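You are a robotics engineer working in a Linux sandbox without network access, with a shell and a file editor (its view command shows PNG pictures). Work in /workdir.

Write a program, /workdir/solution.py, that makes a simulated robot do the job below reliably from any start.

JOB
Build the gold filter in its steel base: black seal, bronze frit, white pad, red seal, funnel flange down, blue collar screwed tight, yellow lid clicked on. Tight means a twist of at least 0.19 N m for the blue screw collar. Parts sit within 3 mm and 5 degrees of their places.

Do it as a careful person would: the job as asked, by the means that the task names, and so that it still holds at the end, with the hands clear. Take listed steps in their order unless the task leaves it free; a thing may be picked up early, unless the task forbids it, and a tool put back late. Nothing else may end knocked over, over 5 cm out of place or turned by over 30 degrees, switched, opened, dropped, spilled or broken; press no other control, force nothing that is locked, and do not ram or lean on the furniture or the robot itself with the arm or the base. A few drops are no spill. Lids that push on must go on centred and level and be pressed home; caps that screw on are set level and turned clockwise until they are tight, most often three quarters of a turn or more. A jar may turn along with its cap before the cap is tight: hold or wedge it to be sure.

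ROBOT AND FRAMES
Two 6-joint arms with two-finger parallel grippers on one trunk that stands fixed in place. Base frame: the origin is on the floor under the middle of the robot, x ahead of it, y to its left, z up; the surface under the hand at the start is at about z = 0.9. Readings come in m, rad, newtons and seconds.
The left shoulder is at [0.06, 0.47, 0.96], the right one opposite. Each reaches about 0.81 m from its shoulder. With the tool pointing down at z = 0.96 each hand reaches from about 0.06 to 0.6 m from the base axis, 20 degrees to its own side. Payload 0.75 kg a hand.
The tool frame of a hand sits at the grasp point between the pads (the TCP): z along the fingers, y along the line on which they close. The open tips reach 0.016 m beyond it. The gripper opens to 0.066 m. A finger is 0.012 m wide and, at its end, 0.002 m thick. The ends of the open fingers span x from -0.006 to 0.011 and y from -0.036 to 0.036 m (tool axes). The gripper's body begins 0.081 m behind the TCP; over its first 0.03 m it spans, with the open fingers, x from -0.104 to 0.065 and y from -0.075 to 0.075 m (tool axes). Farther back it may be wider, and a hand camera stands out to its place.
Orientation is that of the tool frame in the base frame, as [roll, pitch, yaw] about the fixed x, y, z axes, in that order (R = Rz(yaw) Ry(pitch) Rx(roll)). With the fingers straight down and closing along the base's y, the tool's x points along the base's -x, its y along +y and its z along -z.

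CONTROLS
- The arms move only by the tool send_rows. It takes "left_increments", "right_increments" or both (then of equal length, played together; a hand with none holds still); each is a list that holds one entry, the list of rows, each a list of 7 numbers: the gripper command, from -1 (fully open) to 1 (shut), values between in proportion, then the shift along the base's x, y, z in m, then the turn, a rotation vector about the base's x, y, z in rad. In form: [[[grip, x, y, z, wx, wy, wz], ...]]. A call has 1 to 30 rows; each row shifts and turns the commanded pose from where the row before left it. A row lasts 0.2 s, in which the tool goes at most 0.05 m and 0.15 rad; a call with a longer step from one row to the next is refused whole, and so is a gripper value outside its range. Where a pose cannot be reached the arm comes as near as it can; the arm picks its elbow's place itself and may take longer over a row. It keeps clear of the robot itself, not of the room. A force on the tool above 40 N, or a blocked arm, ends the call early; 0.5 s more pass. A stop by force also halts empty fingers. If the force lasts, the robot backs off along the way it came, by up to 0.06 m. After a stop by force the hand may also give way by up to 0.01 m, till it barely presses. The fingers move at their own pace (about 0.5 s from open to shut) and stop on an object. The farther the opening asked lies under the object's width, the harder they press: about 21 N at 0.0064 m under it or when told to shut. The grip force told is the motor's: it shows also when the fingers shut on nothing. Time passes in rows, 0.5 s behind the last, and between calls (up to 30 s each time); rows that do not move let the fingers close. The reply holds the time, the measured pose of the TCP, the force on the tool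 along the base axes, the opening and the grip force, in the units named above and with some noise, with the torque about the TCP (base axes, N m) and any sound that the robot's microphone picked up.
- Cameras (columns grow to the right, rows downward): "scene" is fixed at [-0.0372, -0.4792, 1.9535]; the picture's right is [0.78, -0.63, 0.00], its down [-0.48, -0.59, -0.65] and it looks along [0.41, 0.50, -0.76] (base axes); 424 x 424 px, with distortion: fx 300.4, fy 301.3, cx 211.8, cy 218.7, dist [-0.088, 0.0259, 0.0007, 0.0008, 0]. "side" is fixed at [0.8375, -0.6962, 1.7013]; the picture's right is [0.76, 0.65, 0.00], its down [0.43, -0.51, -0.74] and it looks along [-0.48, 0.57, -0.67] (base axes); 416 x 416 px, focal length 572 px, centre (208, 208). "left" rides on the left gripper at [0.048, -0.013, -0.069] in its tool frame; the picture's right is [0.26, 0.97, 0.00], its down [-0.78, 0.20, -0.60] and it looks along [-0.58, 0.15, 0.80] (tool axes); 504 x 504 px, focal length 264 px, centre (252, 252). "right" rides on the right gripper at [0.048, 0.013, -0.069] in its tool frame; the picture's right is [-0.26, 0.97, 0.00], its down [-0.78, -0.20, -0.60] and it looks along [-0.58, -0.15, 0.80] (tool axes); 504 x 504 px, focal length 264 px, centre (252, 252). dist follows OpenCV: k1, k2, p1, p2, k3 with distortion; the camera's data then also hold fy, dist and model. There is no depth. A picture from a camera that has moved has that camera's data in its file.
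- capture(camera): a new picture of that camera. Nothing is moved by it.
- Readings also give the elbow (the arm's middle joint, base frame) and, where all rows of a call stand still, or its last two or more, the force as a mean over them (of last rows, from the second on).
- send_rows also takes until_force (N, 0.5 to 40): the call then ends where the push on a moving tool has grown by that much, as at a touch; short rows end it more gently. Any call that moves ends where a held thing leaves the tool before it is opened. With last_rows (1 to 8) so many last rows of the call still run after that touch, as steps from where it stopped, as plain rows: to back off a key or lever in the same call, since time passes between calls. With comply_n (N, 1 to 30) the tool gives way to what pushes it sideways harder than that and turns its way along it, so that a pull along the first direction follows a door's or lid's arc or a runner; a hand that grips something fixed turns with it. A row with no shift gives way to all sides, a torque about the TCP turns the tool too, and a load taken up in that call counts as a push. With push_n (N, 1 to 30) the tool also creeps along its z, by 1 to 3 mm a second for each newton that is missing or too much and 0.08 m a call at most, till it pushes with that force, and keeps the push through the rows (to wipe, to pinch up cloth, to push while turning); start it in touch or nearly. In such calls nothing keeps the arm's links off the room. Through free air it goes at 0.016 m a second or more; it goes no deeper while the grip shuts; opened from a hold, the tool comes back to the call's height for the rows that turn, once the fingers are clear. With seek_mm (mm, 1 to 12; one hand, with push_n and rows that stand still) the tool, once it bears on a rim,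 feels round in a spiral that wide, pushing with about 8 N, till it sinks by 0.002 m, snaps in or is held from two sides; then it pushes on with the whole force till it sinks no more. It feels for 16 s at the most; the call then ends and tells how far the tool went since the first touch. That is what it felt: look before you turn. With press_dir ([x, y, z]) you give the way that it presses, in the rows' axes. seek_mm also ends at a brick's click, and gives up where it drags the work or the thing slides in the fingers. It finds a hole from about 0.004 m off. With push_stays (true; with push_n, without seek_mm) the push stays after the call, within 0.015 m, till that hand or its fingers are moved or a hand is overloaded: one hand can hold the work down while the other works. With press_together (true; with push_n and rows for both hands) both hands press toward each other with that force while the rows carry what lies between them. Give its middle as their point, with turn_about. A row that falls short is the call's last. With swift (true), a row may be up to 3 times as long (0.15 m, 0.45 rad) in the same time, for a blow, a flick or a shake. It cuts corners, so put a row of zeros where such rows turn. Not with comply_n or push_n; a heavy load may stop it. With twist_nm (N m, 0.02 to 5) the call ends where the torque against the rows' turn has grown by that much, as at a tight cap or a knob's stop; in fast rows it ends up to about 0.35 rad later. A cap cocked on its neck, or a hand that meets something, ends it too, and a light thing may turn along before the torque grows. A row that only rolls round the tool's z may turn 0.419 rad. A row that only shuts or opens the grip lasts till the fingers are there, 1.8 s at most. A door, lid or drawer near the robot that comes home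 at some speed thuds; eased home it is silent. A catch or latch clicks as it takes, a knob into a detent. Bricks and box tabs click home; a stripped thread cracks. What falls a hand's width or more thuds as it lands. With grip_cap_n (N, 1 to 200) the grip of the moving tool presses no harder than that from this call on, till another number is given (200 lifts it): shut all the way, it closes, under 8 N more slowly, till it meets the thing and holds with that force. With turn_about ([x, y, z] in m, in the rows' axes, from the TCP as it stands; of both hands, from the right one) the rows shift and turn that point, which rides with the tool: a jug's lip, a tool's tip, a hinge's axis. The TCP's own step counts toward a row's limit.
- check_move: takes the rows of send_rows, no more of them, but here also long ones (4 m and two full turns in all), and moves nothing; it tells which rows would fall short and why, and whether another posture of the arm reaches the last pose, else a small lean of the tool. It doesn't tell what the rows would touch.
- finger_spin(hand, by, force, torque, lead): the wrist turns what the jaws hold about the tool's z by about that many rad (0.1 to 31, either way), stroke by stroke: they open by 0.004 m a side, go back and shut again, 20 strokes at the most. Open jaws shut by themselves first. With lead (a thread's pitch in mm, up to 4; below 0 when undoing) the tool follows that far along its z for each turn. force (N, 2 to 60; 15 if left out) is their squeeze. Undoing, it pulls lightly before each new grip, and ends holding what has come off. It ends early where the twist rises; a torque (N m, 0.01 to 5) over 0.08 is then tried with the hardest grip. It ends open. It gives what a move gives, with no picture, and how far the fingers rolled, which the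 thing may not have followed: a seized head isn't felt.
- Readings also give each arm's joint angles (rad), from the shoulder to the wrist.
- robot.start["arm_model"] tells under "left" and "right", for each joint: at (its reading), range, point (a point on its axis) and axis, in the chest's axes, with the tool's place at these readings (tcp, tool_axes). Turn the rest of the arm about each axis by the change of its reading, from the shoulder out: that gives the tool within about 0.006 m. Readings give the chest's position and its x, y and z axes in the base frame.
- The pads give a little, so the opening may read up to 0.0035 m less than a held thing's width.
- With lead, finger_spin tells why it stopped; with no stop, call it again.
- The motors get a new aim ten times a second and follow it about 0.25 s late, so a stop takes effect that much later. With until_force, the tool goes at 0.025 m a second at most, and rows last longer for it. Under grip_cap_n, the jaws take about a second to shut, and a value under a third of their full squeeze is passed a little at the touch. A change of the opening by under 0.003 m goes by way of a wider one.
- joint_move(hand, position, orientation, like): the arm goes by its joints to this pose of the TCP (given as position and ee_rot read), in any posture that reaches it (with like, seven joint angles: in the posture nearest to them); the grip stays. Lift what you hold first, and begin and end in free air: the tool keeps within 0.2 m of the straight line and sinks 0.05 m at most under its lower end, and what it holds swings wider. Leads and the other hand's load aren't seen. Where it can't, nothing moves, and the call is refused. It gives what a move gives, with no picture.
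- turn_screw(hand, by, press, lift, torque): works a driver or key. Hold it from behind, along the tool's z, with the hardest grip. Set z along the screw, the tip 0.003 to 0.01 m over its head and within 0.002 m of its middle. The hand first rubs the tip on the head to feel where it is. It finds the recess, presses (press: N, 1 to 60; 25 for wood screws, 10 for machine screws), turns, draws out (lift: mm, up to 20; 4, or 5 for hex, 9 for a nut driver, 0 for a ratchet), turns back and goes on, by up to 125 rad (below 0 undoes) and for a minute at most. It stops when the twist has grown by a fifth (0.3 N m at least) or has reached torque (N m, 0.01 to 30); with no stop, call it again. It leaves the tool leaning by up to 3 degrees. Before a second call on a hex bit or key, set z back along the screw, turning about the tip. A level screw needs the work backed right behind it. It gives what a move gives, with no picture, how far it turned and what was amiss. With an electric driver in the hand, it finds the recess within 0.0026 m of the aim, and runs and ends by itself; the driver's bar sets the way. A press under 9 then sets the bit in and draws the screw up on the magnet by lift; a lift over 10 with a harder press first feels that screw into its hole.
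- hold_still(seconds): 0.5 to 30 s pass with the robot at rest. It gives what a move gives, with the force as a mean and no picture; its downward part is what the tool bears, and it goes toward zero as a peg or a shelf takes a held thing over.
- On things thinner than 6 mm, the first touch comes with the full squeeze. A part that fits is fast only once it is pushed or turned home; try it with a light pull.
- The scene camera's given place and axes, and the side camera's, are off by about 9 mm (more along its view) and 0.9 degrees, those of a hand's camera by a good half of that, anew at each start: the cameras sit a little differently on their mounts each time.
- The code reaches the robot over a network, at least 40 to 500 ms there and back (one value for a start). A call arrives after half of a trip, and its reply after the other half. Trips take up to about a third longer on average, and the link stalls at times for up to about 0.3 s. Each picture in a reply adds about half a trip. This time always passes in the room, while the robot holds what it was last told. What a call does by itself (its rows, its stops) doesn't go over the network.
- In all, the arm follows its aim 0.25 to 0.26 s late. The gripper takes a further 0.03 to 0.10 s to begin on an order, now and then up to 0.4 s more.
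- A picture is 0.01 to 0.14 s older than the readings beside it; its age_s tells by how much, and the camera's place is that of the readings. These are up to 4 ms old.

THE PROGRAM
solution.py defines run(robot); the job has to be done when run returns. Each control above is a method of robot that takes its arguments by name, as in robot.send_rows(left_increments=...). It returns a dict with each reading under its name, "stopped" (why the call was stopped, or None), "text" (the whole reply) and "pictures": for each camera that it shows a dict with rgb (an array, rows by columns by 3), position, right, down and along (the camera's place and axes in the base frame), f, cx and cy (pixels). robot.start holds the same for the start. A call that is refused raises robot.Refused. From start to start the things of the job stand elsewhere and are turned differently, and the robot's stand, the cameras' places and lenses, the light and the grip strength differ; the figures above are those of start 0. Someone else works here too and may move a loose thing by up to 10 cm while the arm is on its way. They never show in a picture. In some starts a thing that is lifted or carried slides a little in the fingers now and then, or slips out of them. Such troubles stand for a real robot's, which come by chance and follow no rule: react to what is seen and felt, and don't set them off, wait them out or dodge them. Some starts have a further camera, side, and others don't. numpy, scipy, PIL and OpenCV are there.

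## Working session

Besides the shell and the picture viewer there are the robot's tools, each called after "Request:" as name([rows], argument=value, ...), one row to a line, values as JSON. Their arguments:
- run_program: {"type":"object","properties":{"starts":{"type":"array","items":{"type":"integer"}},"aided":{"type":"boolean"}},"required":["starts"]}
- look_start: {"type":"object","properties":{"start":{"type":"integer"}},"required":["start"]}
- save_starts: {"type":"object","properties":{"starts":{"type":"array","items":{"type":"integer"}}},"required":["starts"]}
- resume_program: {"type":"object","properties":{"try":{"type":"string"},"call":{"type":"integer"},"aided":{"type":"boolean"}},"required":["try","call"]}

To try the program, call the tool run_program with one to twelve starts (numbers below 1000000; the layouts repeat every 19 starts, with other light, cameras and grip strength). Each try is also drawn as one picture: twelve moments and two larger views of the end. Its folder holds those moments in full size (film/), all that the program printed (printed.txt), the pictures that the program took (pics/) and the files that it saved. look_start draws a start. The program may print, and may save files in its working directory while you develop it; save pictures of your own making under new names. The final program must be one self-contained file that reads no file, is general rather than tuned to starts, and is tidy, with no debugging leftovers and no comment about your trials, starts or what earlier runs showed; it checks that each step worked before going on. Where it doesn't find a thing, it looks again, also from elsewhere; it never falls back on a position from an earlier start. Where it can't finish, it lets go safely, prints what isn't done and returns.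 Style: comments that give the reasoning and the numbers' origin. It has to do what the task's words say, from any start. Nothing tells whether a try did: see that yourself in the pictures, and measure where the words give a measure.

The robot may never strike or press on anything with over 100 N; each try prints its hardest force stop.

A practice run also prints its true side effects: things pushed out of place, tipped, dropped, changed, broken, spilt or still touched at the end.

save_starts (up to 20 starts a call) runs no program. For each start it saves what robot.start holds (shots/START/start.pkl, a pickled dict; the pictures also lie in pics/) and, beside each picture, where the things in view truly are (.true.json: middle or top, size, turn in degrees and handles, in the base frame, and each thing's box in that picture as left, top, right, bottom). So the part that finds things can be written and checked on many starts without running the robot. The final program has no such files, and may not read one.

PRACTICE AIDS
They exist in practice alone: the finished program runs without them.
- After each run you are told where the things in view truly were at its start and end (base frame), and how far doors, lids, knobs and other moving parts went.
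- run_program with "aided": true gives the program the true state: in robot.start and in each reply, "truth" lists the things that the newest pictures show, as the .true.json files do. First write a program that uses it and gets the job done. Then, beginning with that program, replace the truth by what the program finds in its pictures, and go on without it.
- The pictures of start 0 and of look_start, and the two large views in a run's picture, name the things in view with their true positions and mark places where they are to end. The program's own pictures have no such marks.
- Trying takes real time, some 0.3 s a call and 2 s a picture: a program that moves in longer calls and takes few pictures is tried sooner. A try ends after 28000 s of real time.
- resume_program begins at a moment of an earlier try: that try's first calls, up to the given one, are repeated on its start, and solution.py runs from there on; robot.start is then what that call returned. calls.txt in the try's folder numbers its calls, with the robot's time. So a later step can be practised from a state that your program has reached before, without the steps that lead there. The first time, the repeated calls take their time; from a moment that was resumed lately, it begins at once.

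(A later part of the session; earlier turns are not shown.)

```bash
cd /workdir; cat src/a_head.py src/b_shapes.py src/c_vision.py
```

```text
"""Assemble the gold filter in its steel base with two soft-jointed arms.

The joint readings put the hand millimetres and degrees from where it is, and the discs
have under a millimetre of play in the well. So all is steered by the hand cameras: every
part is a body of revolution whose outline is fitted to the picture, and one Kalman filter
turns these fits into the places of the parts and the errors of the joints.
"""
import copy

import cv2
import numpy as np
from scipy.spatial.transform import Rotation

MM = 0.001
DEG = np.pi / 180
BENCH = 0.9                      # height of the bench, from the task's description
UP = np.array([0.0, 0.0, 1.0])


class Trouble(Exception):
    """A step failed in a way that trying again does not mend."""


class Setback(Exception):
    """A step failed, but the part can be looked for and the step begun anew."""


def rot(vector):
    return cv2.Rodrigues(np.asarray(vector, float))[0]


def rotvec(R):
    return Rotation.from_matrix(R).as_rotvec()


def unit(v):
    return v / np.linalg.norm(v, axis=-1, keepdims=True)


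def flat(v):
    """Length of the level part of a vector."""
    return float(np.hypot(v[0], v[1]))


def swing(a, b):
    """Rotation vector of the shortest turn from direction a to direction b."""
    cross = np.cross(a, b)
    sine = np.linalg.norm(cross)
    return cross * (np.arctan2(sine, a @ b) / max(sine, 1e-12))


def angle(a, b):
    return float(np.linalg.norm(swing(a, b)))


def tool_axes(heading, tilt):
    """Fingers down, then tilted about their closing line to point along the heading."""
    return rot(UP * heading) @ rot([0, -tilt, 0]) @ np.diag([-1.0, 1.0, -1.0])


# ---------------------------------------------------------------- the parts

NEAR, FAR, ALL = 1, -1, 0        # which half of a circle, seen from the camera
OUTLINE, HOLE, CREASE = 1, -1, 0  # the part lies inside an edge, outside it, or on both sides


class Shape:
    """A body of revolution, given in mm from the middle of its underside.

    rings: circular edges (radius, height, half, kind); walls: upright outlines (radius, from, to);
    solids: hollow cylinders that hide things (bore, radius, from, to); face: a circle on its top side.
    Colours are (lightness, red - green, yellow - blue) in log units, less those of the bench:
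    colour holds their lower and upper bounds on the face, tint the way in which the part
    stands out from whatever is behind it.
    """

    def __init__(self, radius, height, rings, walls, solids, face, colour, tint, clear=False):
        self.radius, self.height = radius * MM, height * MM
        self.rings = [(r * MM, z * MM, half, kind) for r, z, half, kind in rings]
        self.walls = np.array(walls, float) * MM
        self.solids = np.array(solids, float) * MM
        self.face = np.array(face, float) * MM
        self.colour = np.array(colour, float)
        self.tint, self.clear = tint, clear
        self.held = self
        # The edge strength that makes a candidate: steel and clear plastic show fainter edges.
        self.likeness = 0.6 if height > 30 else 0.88

    def carrying(self, other, height):
        """This shape, partly hidden by another one that sits on its axis at this height."""
        laden = copy.copy(self)
        laden.solids = np.vstack([self.solids, other.solids + (0, 0, height, height)])
        return laden


def disc(radius, height, bore, colour, tint):
    rings = [(radius, height, FAR, OUTLINE), (radius, 0, NEAR, OUTLINE)]
    creases = [(radius, height, NEAR, CREASE)]
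    if bore:
        rings += [(bore, height, NEAR, HOLE), (bore, 0, FAR, HOLE)]
        creases += [(bore, height, FAR, CREASE)]
    body = ([], [(bore, radius, 0, height)], (16 if bore else 12, height), colour)
    shape = Shape(radius, height, rings, *body, tint)
    # From as near as in the fingers, the edges of its top side show too, and must not be taken for the outline.
    shape.held = Shape(radius, height, rings + creases, *body, tint)
    # The well's wall mirrors a disc that lies in it, so there its edges are sought without regard to its tint.
    shape.sunk = Shape(radius, height, rings, *body, None)
    return shape


# The edges as they show in close views from several sides (light parts look a little larger than dark ones).
SHAPES = {
    "black seal": disc(18.28, 3, 13.35, [(-1.6, -0.5), (-0.2, 0.08), (-0.4, -0.05)], (-1.2, 0, 0)),
    "bronze frit": disc(18.57, 4, 0, [(-1.1, -0.2), (0.16, 0.4), (0.3, 0.85)], (-0.2, 0.7, 0.7)),
    "white pad": disc(18.72, 2, 0, [(0.08, 0.8), (-0.18, 0.04), (-0.4, -0.06)], (2.0, 0, 0)),
    "red seal": disc(18.28, 3, 13.35, [(-1.0, 0.0), (0.45, 1.2), (0.0, 0.65)], (0, 1.4, 0)),
    "base": Shape(50, 60,
                  [(49.25, 24, FAR, CREASE), (49.35, 24.4, NEAR, CREASE), (50, 2.5, NEAR, CREASE),
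                   (23.1, 28, NEAR, CREASE), (22.65, 60.2, FAR, CREASE), (20.7, 60, NEAR, CREASE),
                   (19.25, 58.6, ALL, CREASE), (19.25, 44.1, FAR, CREASE), (3.9, 44.1, ALL, CREASE)],
                  [(50, 4, 21), (23.1, 30, 43)],
                  [(0, 49, 0, 24), (0, 22.9, 0, 44), (19.25, 22.8, 44, 58.5), (20.6, 22.5, 58, 60)],
                  (42, 24), [(-0.7, 0.6), (-0.15, 0.02), (-0.35, -0.09)], None),
    "funnel": Shape(22.5, 60,
                    [(19.9, 60, FAR, OUTLINE), (20, 59.8, NEAR, CREASE), (16.95, 60, ALL, CREASE),
                     (22.5, 8.3, FAR, OUTLINE), (22.5, 4.9, NEAR, OUTLINE),
                     (14.6, 8.9, NEAR, HOLE), (14.6, 4.5, FAR, HOLE)],
                    [(20, 25, 57)], [(0, 20, 4, 60)],
                    (18.5, 8), [(-0.4, 0.3), (-0.15, 0.02), (-0.3, -0.09)], (0, -3, -8), clear=True),
    "collar": Shape(28.5, 20,
                    [(28.15, 20, FAR, OUTLINE), (20.55, 20, NEAR, HOLE), (20.55, 20, FAR, CREASE),
                     (28.5, 0.45, NEAR, OUTLINE), (23.7, 0.45, FAR, HOLE)],
                    [(28.9, 3, 14)], [(23.9, 28.1, 1, 16.1), (20.55, 28.1, 16.1, 20)],
                    (24, 20), [(-1.2, 0.2), (-0.6, 0.0), (-1.6, -0.5)], (0, 0, -1.0)),
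    "lid": Shape(23.5, 12,
                 [(23.35, 12, FAR, OUTLINE), (23.35, 12, NEAR, CREASE), (23.4, 0.5, NEAR, OUTLINE)],
                 [(23.5, 2, 9)], [(0, 23.3, 1, 12)],
                 (14, 12), [(-0.5, 0.3), (-0.1, 0.19), (0.35, 1.7)], (0, 0, 1.0)),
}
DISCS = ("black seal", "bronze frit", "white pad", "red seal")
COLOURFUL = ("collar", "red seal", "bronze frit", "lid")
PEDESTAL = 15 * MM               # the discs lie on posts of this height


# ---------------------------------------------------------------- pictures

FEATURES = np.array([[1 / 3, 1, 0.5], [1 / 3, -1, 0.5], [1 / 3, 0, -1]], np.float32)
WAYS = 16                        # edge directions told apart in the coarse search


def log_colour(rgb):
    # The 8 keeps the grain of dark pixels from passing for colour.
    return np.log(np.maximum(rgb, 0) + 8) @ FEATURES


class Picture:
    """One picture of a hand camera, with the joints and the opening at which it was taken."""

    def __init__(self, data, joints, opening):
        self.joints, self.opening = joints, opening
        self.f = data["f"]
        self.centre = np.array([data["cx"], data["cy"]]) - 0.5
        self.rgb = cv2.GaussianBlur(data["rgb"].astype(np.float32), (0, 0), 0.7)
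        self.size = self.rgb.shape[0]
        self.colour = log_colour(cv2.GaussianBlur(self.rgb, (0, 0), 0.8))
        self.slope = [cv2.Sobel(self.colour, -1, *d) / 8 for d in ((1, 0), (0, 1))]
        steps = self.contrast(self.rgb[:, 2:] - self.rgb[:, :-2]) / 2
        self.grain = max(float(np.median(steps)), 0.3)
        self.free = np.ones((self.size, self.size), np.uint8)
        self.eye, self.axes = np.zeros(3), np.eye(3)
        self.maps = {}

    @staticmethod
    def contrast(step):
        # Colour counts more than lightness: it has less grain, and shadows do not change it.
        return np.linalg.norm((step @ FEATURES) * np.float32([1, 1.2, 1.5]), axis=-1)

    def project(self, points):
        local = (points - self.eye) @ self.axes
        return local[..., :2] / np.maximum(local[..., 2:], 1e-3) * self.f + self.centre

    def rays(self, pixels):
        xy = (np.asarray(pixels, float) - self.centre) / self.f
        return unit(np.concatenate([xy, np.ones_like(xy[..., :1])], -1) @ self.axes.T)

    def shows(self, pixels):
        """Which pixels lie in the picture and clear of the fingers."""
        inside = (pixels.min(-1) > 3) & (pixels.max(-1) < self.size - 4)
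        at = np.clip(pixels, 0, self.size - 1).round().astype(int)
        return inside & (self.free[at[..., 1], at[..., 0]] > 0)

    def unmask(self):
        self.free[:] = 1
        self.maps.clear()

    def colour_at(self, pixels):
        at = np.clip(pixels, 0, self.size - 1).round().astype(int)
        return self.colour[at[..., 1], at[..., 0]]

    def nearest_edges(self, pixels, normals, reach, signs, tint, lenience=0.0):
        """For each point, how far along its normal the likeliest edge lies, and whether there is one.

        An edge across which the tint changes the wrong way counts by the lenience (0 to 1).
        """
        t = np.arange(-np.ceil(reach) - 1, np.ceil(reach) + 1.1, 0.5)
        across = (pixels[:, None] + normals[:, None] * t[:, None]).astype(np.float32)
        along = (normals[:, None, ::-1] * [-1, 1]).astype(np.float32)
        profile = sum(cv2.remap(self.rgb, across + k * along, None, cv2.INTER_CUBIC,
                                borderMode=cv2.BORDER_REPLICATE) for k in (-1.5, -0.5, 0.5, 1.5)) / 4
        slope = self.contrast(profile[:, 2:] - profile[:, :-2])
        before, here, after = slope[:, :-2], slope[:, 1:-1], slope[:, 2:]
        peak = (here >= before) & (here > after) & (here > 2 * self.grain) & (abs(t[2:-2]) <= reach)
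        merit = peak * np.minimum(here, 15) * np.exp(-(t[2:-2] / reach) ** 2)
        if tint is not None:
            tinted = log_colour(profile) @ np.float32(tint)
            merit *= np.where((tinted[:, :-4] - tinted[:, 4:]) * signs[:, None] >= 0, 1, lenience)
        best = (np.arange(len(pixels)), merit.argmax(1))
        bend = np.minimum(before - 2 * here + after, -1e-6)[best]
        offset = t[2:-2][best[1]] + 0.25 * (before - after)[best] / bend
        found = merit[best] > 0
        return np.where(found, offset, 0), found

    def edge_map(self, way, tint):
        """Between -100 and 100: how much each pixel is an edge facing this way. Clutter averages to 0."""
        key = (way if tint else way % (WAYS // 2), tint)
        if key not in self.maps:
            c, s = np.cos(2 * np.pi * way / WAYS).item(), np.sin(2 * np.pi * way / WAYS).item()
            du, dv = self.slope
            if tint:
                strength = -((du * c + dv * s) @ np.float32(tint)) / 0.12
            else:
                weight = np.float32([1, 4, 4])
                strength = (np.sqrt((du * c + dv * s) ** 2 @ weight) - np.sqrt((dv * c - du * s) ** 2 @ weight)) / 0.035
            self.maps[key] = np.pad((np.clip(strength, -1, 1) * 100 * self.free).round().astype(np.int8), self.size // 4)
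        return self.maps[key]


def covered(points, eye, solids):
    """Which points these hollow cylinders hide from the eye (all in their frame)."""
    margin = -0.3 * MM           # so that a surface does not hide the edges that lie on it
    ray = points - eye
    rise = np.where(abs(ray[:, 2]) < 1e-9, 1e-9, ray[:, 2])
    closest = -(ray[:, :2] @ eye[:2]) / np.maximum((ray[:, :2] ** 2).sum(1), 1e-12)
    hidden = np.zeros(len(points), bool)

    def radius(t):
        return np.linalg.norm(eye[:2] + ray[:, :2] * t[:, None], axis=1)

    for bore, outer, low, high in solids:
        a, b = (low - margin - eye[2]) / rise, (high + margin - eye[2]) / rise
        enter, leave = np.maximum(np.minimum(a, b), 0), np.minimum(np.maximum(a, b), 1)
        hidden |= ((enter < leave) & (radius(np.clip(closest, enter, leave)) < outer + margin)
                   & (np.maximum(radius(enter), radius(leave)) > (bore - margin if bore else -1)))
    return hidden


class Outline:
    """The edge points of a shape at a pose that the picture should show.

    change holds how far each moves along its normal, in pixels, for a shift of the shape
    and for a tilt about its own x and y. others are the (shape, place, axes) that may hide it.
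    """

    def __init__(self, picture, shape, place, axes, others=(), spacing=3.0):
        eye = (picture.eye - place) @ axes
        facing = np.arctan2(eye[1], eye[0])
        per_metre = picture.f / np.linalg.norm(eye) / spacing
        parts = []
        for r, z, half, kind in shape.rings:
            side = np.arccos(min(r / max(flat(eye), 1e-6), 1))
            first, span = {NEAR: (-side, 2 * side), FAR: (side, 2 * (np.pi - side)), ALL: (0, 2 * np.pi)}[half]
            count = int(min(r * span * per_metre, 10 * span))
            parts.append((facing + first + span * (np.arange(count) + 0.5) / max(count, 1), r, z, 0, kind))
        for r, low, high in shape.walls:
            side = np.arccos(min(r / max(flat(eye), 1e-6), 1))
            count = int(min((high - low) * per_metre * np.sin(side) * flat(eye) / np.linalg.norm(eye), 20))
            for turn in (-side, side):
                parts.append((np.full(count, facing + turn), r, np.linspace(low, high, count), 1, OUTLINE))
        table = np.vstack([np.stack(np.broadcast_arrays(*part, k), 1) for k, part in enumerate(parts)])
        turn, r, z, upright, kind, group = table.T
        outward = np.stack([np.cos(turn), np.sin(turn), 0 * turn], 1)
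        local = outward * r[:, None] + UP * z[:, None]
        tangent = np.where(upright[:, None] > 0, UP, np.cross(UP, outward)) @ axes.T
        arms = local @ axes.T
        points = place + arms

        # The plane through the eye and the edge gives the edge's normal in the picture.
        plane = np.cross(points - picture.eye, tangent)
        plane *= np.where((plane * (outward @ axes.T)).sum(1) < 0, -1, 1)[:, None]
        plane /= np.maximum(np.linalg.norm(plane @ picture.axes[:, :2], axis=1), 1e-12)[:, None]
        depth = (points - picture.eye) @ picture.axes[:, 2]
        shift = plane * (picture.f / np.maximum(depth, 1e-3))[:, None]
        pixels = picture.project(points)

        keep = depth > 0.02
        if not shape.clear:
            keep &= ~covered(local, eye, shape.solids)
        self.whole = int(keep.sum())
        keep &= picture.shows(pixels)
        for other, at, turned in others:
            keep &= ~covered((points - at) @ turned, (picture.eye - at) @ turned, other.solids)
        self.pixels = pixels[keep]
        self.normals = (plane @ picture.axes[:, :2])[keep]
        self.change = np.hstack([shift, np.cross(arms, shift) @ axes[:, :2]])[keep]
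        self.signs = kind[keep] * (shape.tint is not None)
        self.groups = group[keep].astype(int)


def search(picture, shape, place, axes, across, along, others=(), in_view=0.0):
    """Slide the outline over the picture (across, in pixels) and along the line of sight (in m).

    Returns the best mean edge strength (1 at most) and the place that gave it.
    """
    middle = axes[:, 2] * shape.height / 2
    sight = place + middle - picture.eye
    distance = np.linalg.norm(sight)
    step = distance ** 2 / (picture.f * max(shape.radius, shape.height / 2))   # one pixel of size
    steps = int(along / step + 0.5)
    w, pad = int(np.ceil(across)), picture.size // 4
    best = (-1.0, place)
    for k in range(-steps, steps + 1):
        scale = 1 + k * step / distance
        line = Outline(picture, shape, picture.eye + sight * scale - middle, axes, others)
        if len(line.pixels) < max(12, in_view * line.whole):
            continue
        ways = np.round(np.arctan2(line.normals[:, 1], line.normals[:, 0]) / (2 * np.pi) * WAYS).astype(int)
        total = np.zeros((2 * w + 1, 2 * w + 1), np.int32)
        for (u, v), way, sign in zip(line.pixels.round().astype(int) + pad, ways, line.signs):
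            way = (way + (WAYS // 2 if sign < 0 else 0)) % WAYS
            total += picture.edge_map(way, shape.tint if sign else None)[v - w:v + w + 1, u - w:u + w + 1]
        v, u = np.unravel_index(total.argmax(), total.shape)
        score = total[v, u] / len(line.pixels) / 100
        if score > best[0]:
            ray = picture.rays(picture.project(place + middle) + (u - w, v - w))
            best = (float(score), picture.eye + ray * distance * scale - middle)
    return best


def tilted(axes, tilt):
    return axes @ rot([tilt[0], tilt[1], 0])


# Tilts from which to start a fit, which finds its own way over some 8 degrees.
LEVEL = [(0, 0)]
ANY_TILT = LEVEL + [rot(UP * turn)[:2, 0] * tilt * DEG for tilt, count in ((12, 6), (25, 10), (40, 12))
                    for turn in np.linspace(0, 2 * np.pi, count, endpoint=False)]


def robust_step(change, offsets, prior, pull, scale):
    """Least squares with a prior, in which stray edges lose their say (Cauchy weights)."""
    step = np.zeros(change.shape[1])
    for _ in range(4):
        weight = 1 / (1 + ((offsets - change @ step) / scale) ** 2) / max(scale, 0.6) ** 2
        information = change.T @ (change * weight[:, None]) + prior
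        step = np.linalg.solve(information, change.T @ (weight * offsets) - prior @ pull)
    return step, information


class Fit:
    """Refines a pose on the picture's edges, from a start near it and under a prior about (place, axes).

    Gives the correction (shift, tilt), its covariance, the share of the outline that is in view,
    and the support: the share of that which lies on an edge.
    """

    def __init__(self, picture, shape, place, axes, covariance, start, others, lenience):
        self.correction, self.covariance = np.array(start, float), covariance
        self.support = self.in_view = self.surprise = 0.0
        # Blur and shading move each edge as a whole by some 0.3 pixels: that is estimated along.
        edges = len(shape.rings) + 2 * len(shape.walls)
        prior = np.eye(5 + edges) / 0.3 ** 2
        prior[:5, :5] = np.linalg.inv(covariance)
        for reach in (3.5, 3, 2, 2, 1.5):
            self.place, self.axes = place + self.correction[:3], tilted(axes, self.correction[3:])
            line = Outline(picture, shape, self.place, self.axes, others)
            if len(line.pixels) < 12:
                return
            offsets, found = picture.nearest_edges(line.pixels, line.normals, reach, line.signs, shape.tint, lenience)
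            change = np.hstack([line.change, np.eye(edges)[line.groups]])
            step, information = robust_step(change[found], offsets[found], prior,
                                            np.r_[self.correction, np.zeros(edges)], reach / 3)
            self.correction += step[:5]
        self.place, self.axes = place + self.correction[:3], tilted(axes, self.correction[3:])
        self.covariance = np.linalg.inv(information)[:5, :5]
        self.in_view = len(found) / line.whole
        self.support = float(np.mean(found & (abs(offsets - line.change @ step[:5]) < 0.9)))
        self.surprise = float(np.sqrt(self.correction @ prior[:5, :5] @ self.correction))

    def merit(self, in_view=0.0):
        """The support, less a little for straying from the expected pose; 0 if it strays far or shows too little."""
        return self.support - 0.01 * self.surprise if self.in_view > in_view and self.surprise < 6 else 0.0


def face_colour(picture, shape, place, axes, others=()):
    """The median colour of a shape's top side, or None if too little of it is in view."""
    turn = np.linspace(0, 2 * np.pi, 40, endpoint=False)
    points = place + np.stack([np.cos(turn), np.sin(turn), 0 * turn], 1) @ axes.T * shape.face[0] + axes[:, 2] * shape.face[1]
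    pixels = picture.project(points)
    keep = picture.shows(pixels)
    for other, at, turned in others:
        keep &= ~covered((points - at) @ turned, (picture.eye - at) @ turned, other.solids)
    return np.median(picture.colour_at(pixels[keep]), 0) if keep.sum() >= 8 else None


def find_bench(picture):
    """The bench's colour and the area that it spans: the convex hull of the large beige patches."""
    colours = picture.colour[::4, ::4][picture.free[::4, ::4] > 0]
    colours = colours[colours[:, 0] > np.percentile(colours[:, 0], 35)]
    colours = colours[colours[:, 2] < np.median(colours[:, 2]) + 0.45]           # not the lid or the frit
    bench = np.median(colours[colours[:, 2] > np.percentile(colours[:, 2], 90) - 0.08], 0)
    beige = np.all(abs(picture.colour - bench) < (0.45, 0.06, 0.08), -1) * picture.free
    beige = cv2.morphologyEx(beige, cv2.MORPH_OPEN, np.ones((9, 9), np.uint8))
    _, labels, stats, _ = cv2.connectedComponentsWithStats(beige)
    large = np.flatnonzero(stats[1:, cv2.CC_STAT_AREA] > 1500) + 1
    area = np.zeros_like(beige)
    if len(large):
        cv2.fillConvexPoly(area, cv2.convexHull(cv2.findNonZero(np.isin(labels, large).astype(np.uint8))), 1)
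    return bench, area


def find_post(picture):
    """The near corner of the hood's left post: it stands out by 0.07 m where the dark worktop behind the bench ends."""
    ground = np.stack(np.mgrid[0.35:0.75:0.003, -0.15:0.55:0.003], -1)
    pixels = picture.project(np.insert(ground, 2, BENCH, -1))
    dark = picture.shows(pixels) & (picture.colour_at(pixels)[..., 0] < find_bench(picture)[0][0] - 0.75)
    dark = cv2.morphologyEx(dark.astype(np.uint8), cv2.MORPH_OPEN, np.ones((7, 7), np.uint8))
    count, labels, stats, _ = cv2.connectedComponentsWithStats(dark)
    if count < 2:
        return None
    worktop = ground[labels == stats[1:, cv2.CC_STAT_AREA].argmax() + 1]
    return worktop[(worktop @ (-1, 1)).argmax()] - (0.07, 0)


def in_range(colour, shape):
    return np.all((colour > shape.colour[:, 0]) & (colour < shape.colour[:, 1]), -1)


def candidates(picture, shape, level, tilts):
    """(place, tilt) on the bench, at about this level, at which a shape's outline and colour show: best first."""
    bench, area = find_bench(picture)
    likeness = shape.likeness * (1 if tilts is LEVEL else 0.75)      # what leans on something is partly hidden by it
    coloured = in_range(picture.colour - bench, shape) * picture.free * area
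    tile = 36
    found = []
    for v in range(tile // 2, picture.size, tile):
        for u in range(tile // 2, picture.size, tile):
            ray = picture.rays((u, v))
            if ray[2] > -0.4:
                continue
            distance = (level + shape.height / 2 - picture.eye[2]) / ray[2]
            size = shape.radius * picture.f / distance
            w = int(size) + tile // 2
            if coloured[max(v - w, 0):v + w, max(u - w, 0):u + w].sum() < 0.4 * size ** 2:
                continue
            # An arm that has seen nothing yet may misjudge the distance by a tenth.
            score, place = search(picture, shape, picture.eye + ray * distance - UP * shape.height / 2, np.eye(3),
                                  tile // 2 + 1, 0.1 * distance, in_view=0.5)
            if score < 0.6 * likeness:
                continue
            middle, poses = place + UP * shape.height / 2, []
            for tilt in tilts:
                axes = tilted(np.eye(3), tilt)
                start = middle - axes[:, 2] * shape.height / 2
                poses.append((*search(picture, shape, start, axes, 4, 0.05 * distance, in_view=0.7), tilt, axes))
            score, place, tilt, axes = max(poses, key=lambda pose: pose[0])
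            colour = face_colour(picture, shape, place, axes)
            foot = np.clip(picture.project(place), 0, picture.size - 1).astype(int)
            if score > likeness and colour is not None and in_range(colour - bench, shape) and area[foot[1], foot[0]]:
                found.append((score, place, tilt))
    return [pose for _, *pose in sorted(found, key=lambda item: -item[0])]


# ---------------------------------------------------------------- the fingers in the picture

def finger_points(corners, side, opening):
    """Points of one finger (mm; y counts from its inner face) in the tool frame."""
    points = np.array(corners, float) * MM
    points[:, 1] = side * (points[:, 1] + opening / 2)
    return points


# Corners of a finger in the tool frame, fitted to its edges at six openings.
TIP_NEAR, TIP_OUTER, TIP_FAR = (8.4, 0, 16), (8.4, 1.7, 16), (-1.4, 0, 15.7)
ROOT_FAR, ROOT_OUTER = (-14.25, 3.55, -20), (15.5, 17.75, -20)
FINGER_HULL = [TIP_NEAR, TIP_OUTER, TIP_FAR, (-1.4, 2, 16), ROOT_OUTER, (17, 0, -20),
               (-30, 6, -62), (-30, 38, -62), (26, 40, -55), (26, 0, -55)]


def mask_fingers(picture, mount):
    """Marks the pixels that the fingers may cover."""
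    picture.eye, picture.axes = mount
    for side in (1, -1):
        hull = cv2.convexHull(picture.project(finger_points(FINGER_HULL, side, picture.opening)).round().astype(np.int32))
        cv2.fillConvexPoly(picture.free, hull, 0)
    picture.free = cv2.erode(picture.free, np.ones((7, 7), np.uint8))


def fit_mount(pictures, eye, axes):
    """The camera's true place and axes in the tool frame, from the edges of the open fingers in its pictures."""
    picture = pictures[0]
    points, lines = [], []
    for side in (1, -1):
        inside = finger_points([(2, 6, -10)], side, picture.opening)[0]
        for a, b, count in ((TIP_NEAR, TIP_FAR, 8), (TIP_FAR, ROOT_FAR, 24), (TIP_OUTER, ROOT_OUTER, 24)):
            a, b = finger_points([a, b], side, picture.opening)
            points += list(np.linspace(a, b, count + 2)[1:-1])
            lines += [(b - a) * np.sign(np.cross(a - eye, b - a) @ (a - inside))] * count
    points = np.array(points)

    def edges(moved):
        picture.eye, picture.axes = eye + moved[:3], rot(moved[3:]) @ axes
        rays = points - picture.eye
        plane = np.cross(rays, lines)
        plane /= np.linalg.norm(plane @ picture.axes[:, :2], axis=1)[:, None]
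        shift = plane * (picture.f / (rays @ picture.axes[:, 2]))[:, None]
        return picture.project(points), plane @ picture.axes[:, :2], -np.hstack([shift, np.cross(rays, shift)])

    # Try every offset up to 18 mm for the one that has dark fingers inside the edges and light outside.
    normals = edges(np.zeros(6))[1]
    grid = np.mgrid[-18:18.1:1.5, -18:18.1:1.5, -18:18.1:1.5].reshape(3, -1).T * MM
    pixels = picture.project(points - grid[:, None])
    score = sum(np.clip(p.colour_at(pixels + 4 * normals)[..., 0] - p.colour_at(pixels - 4 * normals)[..., 0], -1, 1).sum(1)
                for p in pictures)
    moved = np.r_[grid[score.argmax()], 0, 0, 0]
    prior = np.diag(np.repeat([1 / (5 * MM), 1 / (0.35 * DEG)], 3) ** 2)    # the mount's scatter
    for reach in (7, 6, 4, 3, 2, 2, 1.5):
        pixels, normals, change = edges(moved)
        offsets, found = map(np.concatenate, zip(*(
            p.nearest_edges(pixels, normals, reach, np.ones(len(pixels)), (-1, 0, 0)) for p in pictures)))
        moved += robust_step(np.tile(change, (len(pictures), 1))[found], offsets[found], prior, moved, reach / 3)[0]
    return eye + moved[:3], rot(moved[3:]) @ axes
```

```bash
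cd /workdir; cat src/d_arm.py src/e_world.py
```

```text
# ---------------------------------------------------------------- the arms

JOINTS = [0, 1, 3, 4, 5, 6]      # the readings list seven angles; the third is a placeholder
ELBOW, ROLL = 2, 5
# Friction lets a joint rest this far (rad) behind its command; measured by reversing each joint.
PLAY = np.array([1.5, 11, 6, 1.5, 1.5, 2]) * 1e-3
SINKING = np.array([0, 1, 1, 0, 0, 0])       # the way in which the joints lag while the hand presses down
FULL_OPENING = 0.066
OPEN, SHUT = -1.0, 1.0


def grip_for(opening):
    return float(np.clip(1 - 2 * opening / FULL_OPENING, OPEN, SHUT))


def pushing(force):
    return {"push_n": force, "press_dir": [0, 0, -1]}


def camera_axes(data):
    return Rotation.from_matrix(np.column_stack([data["right"], data["down"], data["along"]])).as_matrix()


class Arm:
    """One arm. Poses are true ones as far as they are known: of the readings plus their estimated errors."""

    def __init__(self, robot, side):
        self.robot, self.side = robot, side
        start = robot.start
        model = start["arm_model"][side]
        chest, turned = np.array(start["chest position"]), np.array(start["chest axes"]).T
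        self.at = np.array(model["at"])[JOINTS]
        self.axis = unit(np.array(model["axis"])[JOINTS] @ turned.T)
        self.point = np.array(model["point"])[JOINTS] @ turned.T + chest
        self.tcp = turned @ model["tcp"] + chest
        self.tool = Rotation.from_matrix(turned @ np.array(model["tool_axes"]).T).as_matrix()
        self.limits = np.array(model["range"])[JOINTS]
        self.shoulder = self.point[1]
        self.wrist = (self.point[4] - self.tcp) @ self.tool
        self.span = np.linalg.norm(self.point[ELBOW] - self.shoulder) + np.linalg.norm(self.point[4] - self.point[ELBOW])
        self.offset = np.zeros(6)        # the readings' lasting error
        self.flex = np.zeros(6)          # and the part of it that changes with the posture
        self.grip = OPEN
        self.width = None                # of the part in the fingers
        self.bench = None                # the bench's colour in this hand's camera
        self.heard = []
        self.bumps = []                  # poses at which the hand has met something unforeseen
        self.read(start)
        self.command = self.last_seen_from = self.joints
        self.mount = self.given_mount = self.mount_in(start["pictures"][side])

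    def read(self, reply):
        self.reply = reply
        self.joints = np.array(reply[self.side + "_joint angles"])[JOINTS]
        self.match(np.array(reply[self.side + "_position"]),
                   Rotation.from_euler("xyz", reply[self.side + "_ee_rot"]).as_matrix())
        self.opening = reply[self.side + "_gripper_width"]
        self.heard += [line for line in reply["text"].splitlines() if line.startswith("heard")]

    def match(self, place, axes):
        """Brings the angles in line with a pose of the tool, which is told with more digits than they are."""
        at, turned, spins, pivots = self.forward(self.joints)
        lever = 0.1                      # a radian counts as much as this many metres
        J = np.hstack([np.cross(spins, at - pivots), lever * spins]).T
        miss = np.r_[place - at, lever * rotvec(axes @ turned.T)]
        self.joints = self.joints + np.linalg.solve(J.T @ J + 0.02 ** 2 * np.eye(6), J.T @ miss)

    def mount_in(self, data):
        """The camera's place and axes in the tool frame, going by a picture's data and the present readings."""
        place, axes = self.forward(self.joints)[:2]
        return (data["position"] - place) @ axes, axes.T @ camera_axes(data)

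    def forward(self, joints):
        """Place and axes of the tool at these angles, with each joint's axis and a point on it."""
        R, t = np.eye(3), np.zeros(3)
        axes, points = [], []
        for axis, point, turn in zip(self.axis, self.point, joints - self.at):
            axes.append(R @ axis)
            points.append(R @ point + t)
            step = rot(axis * turn)
            t = t + R @ (point - step @ point)
            R = R @ step
        return R @ self.tcp + t, R @ self.tool, np.array(axes), np.array(points)

    def true(self, joints=None):
        return self.forward((self.joints if joints is None else joints) + self.offset + self.flex)

    def pose(self, point=(0, 0, 0)):
        """Where a point of the tool frame is now, and the tool's axes."""
        place, axes = self.true()[:2]
        return place + axes @ point, axes

    def solve(self, place, axes, point=(0, 0, 0), near=None):
        """The readings at which a point of the tool frame has this pose; None if it is out of reach."""
        if np.linalg.norm(place + axes @ (self.wrist - point) - self.shoulder) > self.span - 1 * MM:
            return None
        joints = (self.joints if near is None else near).copy()
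        for _ in range(50):
            at, turned, spins, pivots = self.true(joints)
            at = at + turned @ point
            miss = np.r_[place - at, rotvec(axes @ turned.T)]
            if abs(miss).max() < 1e-5:
                inside = (joints > self.limits[:, 0] + 0.05) & (joints < self.limits[:, 1] - 0.05)
                return joints if inside.all() else None
            J = np.hstack([np.cross(spins, at - pivots), spins]).T
            step = np.linalg.solve(J.T @ J + 1e-6 * np.eye(6), J.T @ miss)
            joints += step * min(1, 0.3 / abs(step).max())
            joints[ELBOW] = max(joints[ELBOW], 0.05)
        return None

    def heading(self, place):
        return float(np.arctan2(*(place - self.shoulder)[1::-1]))

    def posture(self, place, axes):
        """Angles to start solving from: the arm turned to the place, elbow up, wrist down."""
        heading = self.heading(place)
        facing = np.arctan2(axes[1, 1], axes[0, 1]) - np.pi / 2
        return np.array([heading, 0.5, 1.0, 0, 1.2, (heading - facing + np.pi) % (2 * np.pi) - np.pi])

    def rows(self, commands):
        """The rows that lead through these commanded angles."""
        poses = [self.forward(command)[:2] for command in commands]
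        return [[self.grip, *(b[0] - a[0]), *rotvec(b[1] @ a[1].T)] for a, b in zip(poses, poses[1:])]

    def send(self, rows, **options):
        """Plays these rows. Returns whether they ran to their end; a stop that was not asked for is a setback."""
        try:
            self.read(self.robot.send_rows(**{self.side + "_increments": [np.array(rows, float).tolist()]}, **options))
        except self.robot.Refused as refusal:
            raise Setback(refusal) from None
        stopped = self.reply["stopped"]
        if stopped or "push_n" in options:
            self.command = self.joints + SINKING * PLAY
        if self.width is not None and (not self.holds(self.width) or "left the tool" in str(stopped)):
            self.width = None
            raise Setback("it slipped out of the fingers")
        if stopped and not {"twist_nm", "seek_mm"} & set(options):
            self.bumps.append(self.pose())
            raise Setback(stopped)
        return not stopped

    def holds(self, width):
        # The pads give by up to 3.5 mm.
        return -5 * MM < self.opening - width < 2.5 * MM

    def follow(self, path, **options):
        """Goes through these joint readings, a row each. Returns whether it got to their end.

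        A joint that turns back stands still until its command has crossed its play, which would
        bend the path by up to 15 mm. So the play is taken up first, and wherever a joint turns back.
        """
        for first in range(0, len(path), 26):
            before = self.joints
            lag = np.clip((self.command - before) / PLAY, -1, 1)
            commands = [before + lag * PLAY]
            last = before if first == 0 else path[first - 1]
            for k, joints in enumerate(path[first:first + 26]):
                lag = np.where(abs(joints - last) > 3e-4, np.sign(joints - last), lag)
                if k == 0:
                    commands.append(before + lag * PLAY)
                commands.append(joints + lag * PLAY)
                last = joints
            self.command = commands[-1]
            if abs(last - before).max() < 0.03 and not options:
                # The controller overlooks very small steps; a brief roll of the wrist makes it solve anew.
                commands += [self.command + np.eye(6)[ROLL] * turn for turn in (0.04, -0.04, 0)]
            if not self.send(self.rows(commands), **options):
                return False
        return True

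    def line(self, place, axes, point=(0, 0, 0), pace=0.03, start=None):
        """Joint readings along the straight way to a pose, with at most the pace (m) to a row."""
        joints = self.joints if start is None else start
        here, turned = self.true(joints)[:2]
        here = here + turned @ point
        turn = rotvec(axes @ turned.T)
        count = int(max(np.linalg.norm(place - here) / pace, np.linalg.norm(turn) / min(0.11, 8 * pace))) + 1
        path = []
        for share in np.arange(1, count + 1) / count:
            joints = self.solve(here + share * (place - here), rot(share * turn) @ turned, point, joints)
            if joints is None:
                raise Setback(f"the {self.side} arm does not reach {np.round(place, 3)}")
            path.append(joints)
        return path

    def go(self, place, axes, point=(0, 0, 0), pace=0.03, **options):
        return self.follow(self.line(place, axes, point, pace), **options)

    def shift(self, by, pace=0.02, **options):
        place, axes = self.pose()
        return self.go(place + by, axes, pace=pace, **options)

    def settle(self, place, axes, point, sideways, upright):
        """Corrects by the readings till the point is within these distances of the place.

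        The big joints move in jerks of a millimetre or two at the hand, the wrist's in a third of that.
        So once the height is right, the wrist alone mends the rest, for a fraction of a degree of tilt.
        """
        for _ in range(6):
            at, turned, spins, pivots = self.true()
            # In free air the joints' friction reads as 0.2 N m at the most.
            if np.linalg.norm(self.reply[self.side + "_moment"]) > 0.55:
                self.bumps.append((at, turned))
                raise Setback("the hand is up against something")
            at = at + turned @ point
            miss = place - at
            if abs(miss[2]) > upright or flat(miss) > 3.5 * MM or np.linalg.norm(rotvec(axes @ turned.T)) > 2 * DEG:
                self.go(place, axes, point, pace=0.01)
            elif flat(miss) > sideways:
                J = np.cross(spins, at - pivots).T[:2]
                ease = np.array([0.02, 0, 0, 1, 1, 0])
                self.follow([self.joints + 0.8 * ease * (J.T @ np.linalg.solve(J * ease @ J.T, miss[:2]))])
            else:
                return

    def press(self, force, rows=8, **options):
        """Lets the tool sink until it presses down with this force."""
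        self.send([[self.grip, 0, 0, 0, 0, 0, 0]] * rows, **pushing(force), **options)

    def set_grip(self, grip, **options):
        self.grip, self.width = grip, None
        self.send([[grip, 0, 0, 0, 0, 0, 0]], **options)

    def capture(self, at_rest=False):
        """A picture. The joints creep on after a move, so their readings are renewed from the camera's place."""
        if at_rest:
            self.read(self.robot.hold_still(seconds=1.5))
        data = self.robot.capture(camera=self.side)["pictures"][self.side]
        if at_rest:
            self.given_mount = self.mount_in(data)
        axes = camera_axes(data) @ self.given_mount[1].T
        self.match(data["position"] - axes @ self.given_mount[0], axes)
        return Picture(data, self.joints, self.opening)


# ---------------------------------------------------------------- what is where

OFFSET_SPREAD = 2.0 * DEG        # per joint: the hand is "2 to 6 degrees" from its reading
FLEX_SPREAD = 0.45 * DEG         # per joint: what is left when lasting offsets are fitted over many postures
TICK_SPREAD = 0.0005             # rad: the encoders count in steps of 0.0015
FIT_FLOOR = np.diag(np.repeat([0.15 * MM, 0.15 * DEG], [3, 2]) ** 2)     # no single fit is trusted more


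class Thing:
    """A part: the middle of its underside and its axes, in the frame of its holder (a hand, the base, or none)."""

    def __init__(self, name, index):
        self.name, self.shape, self.index = name, SHAPES[name], index
        self.place, self.axes = np.zeros(3), np.eye(3)
        self.holder, self.known = None, False
        self.level = (BENCH + PEDESTAL * (name in DISCS), 0.5 * MM)      # where to look for it, and the doubt
        self.may_lean = False

    def lose(self):
        """Forgets the part's place. It may now lie on the bench or on something low, and a flat one may lean."""
        self.holder, self.known = None, False
        self.level = (BENCH + PEDESTAL / 2 * (self.name in DISCS), 8 * MM)
        self.may_lean = self.shape.height < self.shape.radius

    def lie(self):
        """The turn from standing upright to how the part lies."""
        return rot(swing(UP, self.pose()[1][:, 2]))

    def pose(self, point=(0, 0, 0)):
        """Where a point of the part is in the robot's base frame, and the part's axes."""
        place = self.place + self.axes @ point
        if self.holder is None:
            return place, self.axes
        at, turned = self.holder.pose(place)
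        return at, turned @ self.axes


class World:
    """A Kalman filter over both arms' joint errors and each part's place and tilt."""

    def __init__(self, arms):
        self.arms = arms
        self.offsets = {arm: 12 * k + np.arange(6) for k, arm in enumerate(arms)}
        self.things = {name: Thing(name, 12 * len(arms) + 5 * k + np.arange(5)) for k, name in enumerate(SHAPES)}
        self.base = self.things["base"]
        spread = np.tile(np.repeat([OFFSET_SPREAD, FLEX_SPREAD], 6), len(arms))
        self.P = np.diag(np.r_[spread, np.zeros(5 * len(SHAPES))] ** 2)

    def put(self, thing, place, axes, sideways, upright, tilt, holder=None):
        """Starts a part's estimate afresh at this pose (base frame), with these doubts."""
        if holder is not None:
            at, turned = holder.pose()
            place, axes = (place - at) @ turned, turned.T @ axes
        thing.place, thing.axes, thing.holder, thing.known = np.array(place), np.array(axes), holder, True
        self.P[thing.index, :] = self.P[:, thing.index] = 0
        self.doubt(thing, sideways, upright, tilt)

    def doubt(self, thing, sideways, upright, tilt):
        self.P[thing.index, thing.index] += np.array([sideways, sideways, upright, tilt, tilt]) ** 2

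    def prepare(self, arm, picture):
        """Lets the flex drift with the move since the arm's last picture, and places the camera."""
        moved = np.linalg.norm(picture.joints - arm.last_seen_from)
        arm.last_seen_from = picture.joints
        kept = np.exp(-(moved / 0.8) ** 2)
        flex = self.offsets[arm] + 6
        arm.flex = arm.flex * kept
        self.P[flex, :] *= kept
        self.P[:, flex] *= kept
        self.P[flex, flex] += (1 - kept ** 2) * FLEX_SPREAD ** 2 + TICK_SPREAD ** 2
        mask_fingers(picture, arm.mount)
        self.aim(arm, picture)

    @staticmethod
    def aim(arm, picture):
        place, axes = arm.true(picture.joints)[:2]
        picture.eye, picture.axes = place + axes @ arm.mount[0], axes @ arm.mount[1]

    def laden(self, thing):
        """The part's shape, partly hidden by what sits on it."""
        shape = thing.shape.held if thing.holder in self.arms else thing.shape
        for other in self.things.values():
            if other.holder is thing:
                shape = shape.carrying(other.shape, other.place[2])
        return shape

    def others(self, thing):
        """The shapes and poses of the other parts that may hide it."""
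        place = thing.pose()[0]
        near = [(other.shape, *other.pose()) for other in self.things.values() if other.known
                and thing not in (other, other.holder) and not (other.name in DISCS and other.holder is self.base)]
        return [item for item in near if flat(item[1] - place) < 0.15]

    def sensitivity(self, arm, picture, thing):
        """How the part's pose, as this camera sees it, changes with the filter's state."""
        place, axes = thing.pose()

        def turning(spins, pivots):
            return np.hstack([np.cross(spins, place - pivots), spins @ axes[:, :2]]).T

        H = np.zeros((5, len(self.P)))
        H[:, thing.index] = np.eye(5)
        holder = thing.holder
        if holder is not None:
            H[:3, thing.index[:3]] = holder.pose()[1]
        if isinstance(holder, Thing):
            H[:3, holder.index[:3]] = np.eye(3)
            H[:, holder.index[3:]] = turning(holder.axes.T[:2], holder.place)
        if holder is not arm:
            H[:, self.offsets[arm]] = H[:, self.offsets[arm] + 6] = -turning(*arm.true(picture.joints)[2:])
        return H

    def measure(self, arm, picture, thing, tilts=LEVEL, hint=None):
        """The best fit of a part near its expected pose, or near a hinted place. The filter is left as it is."""
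        place, axes = thing.pose()
        H = self.sensitivity(arm, picture, thing)
        S = H @ self.P @ H.T + FIT_FLOOR
        sight = place - picture.eye
        distance = np.linalg.norm(sight)
        sideways = np.eye(3) - np.outer(sight, sight) / distance ** 2
        across = 3 * np.sqrt(np.linalg.eigvalsh(sideways @ S[:3, :3] @ sideways)[-1]) * picture.f / distance
        along = 3 * np.sqrt(sight @ S[:3, :3] @ sight) / distance
        shape, others = self.laden(thing), self.others(thing) if hint is None else ()
        # Only the bench is a known background; a part in the hand or on the base may lie against anything.
        lenience = 0 if thing.holder is None else 0.5
        fits = []
        for tilt in tilts:
            best = hint if hint is not None else search(picture, shape, place, tilted(axes, tilt),
                                                        np.clip(across, 3, 45), min(along, 0.12 * distance), others)[1]
            start = np.r_[best - place, tilt + S[3:, :3] @ np.linalg.solve(S[:3, :3], best - place)]
            fits.append(Fit(picture, shape, place, axes, S, start, others, lenience))
        if hint is None and np.linalg.norm(best - place) > 1.5 * MM:
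            fits.append(Fit(picture, shape, place, axes, S, np.zeros(5), others, lenience))
        fit = max(fits, key=Fit.merit)
        fit.sensitivity, fit.expected = H, S
        return fit

    def accept(self, arm, picture, fit):
        gain = self.P @ fit.sensitivity.T @ np.linalg.inv(fit.expected)
        self.P -= gain @ (fit.expected - fit.covariance) @ gain.T
        self.P = (self.P + self.P.T) / 2
        step = gain @ fit.correction
        for each, index in self.offsets.items():
            each.offset, each.flex = each.offset + step[index], each.flex + step[index + 6]
        for thing in self.things.values():
            thing.place, thing.axes = thing.place + step[thing.index[:3]], tilted(thing.axes, step[thing.index[3:]])
        self.aim(arm, picture)

    def track(self, arm, picture, thing, in_view=0.35, support=0.58, **options):
        """Looks for a part where it is expected, and learns from it if it is there."""
        fit = self.measure(arm, picture, thing, **options)
        seen = fit.merit(in_view) > support
        if seen:
            self.accept(arm, picture, fit)
        return seen

    def discover(self, arm, picture, thing):
        """Looks for a part all over the picture."""
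        level, level_doubt = thing.level
        # The base's well or the collar's hole can pass for a part that has no colour of its own.
        taken = [other for other in self.things.values() if other.known and other is not thing
                 and other.holder is None and thing.name not in COLOURFUL]
        tilts, tilt_doubt = (ANY_TILT, 20 * DEG) if thing.may_lean and not thing.known else (LEVEL, 0.2 * DEG)
        for place, tilt in candidates(picture, self.laden(thing), level, tilts)[:4]:
            ray = place - picture.eye
            standing = picture.eye + ray * (level - picture.eye[2]) / ray[2]
            if any(flat(standing - other.place) < 0.8 * (thing.shape.radius + other.shape.radius) for other in taken):
                continue
            was_known = thing.known
            if not was_known:
                self.put(thing, standing, np.eye(3), 0.01, level_doubt, tilt_doubt)
            if self.track(arm, picture, thing, 0.7, tilts=[tilt], hint=place):
                return True
            thing.known = was_known
        return False
```

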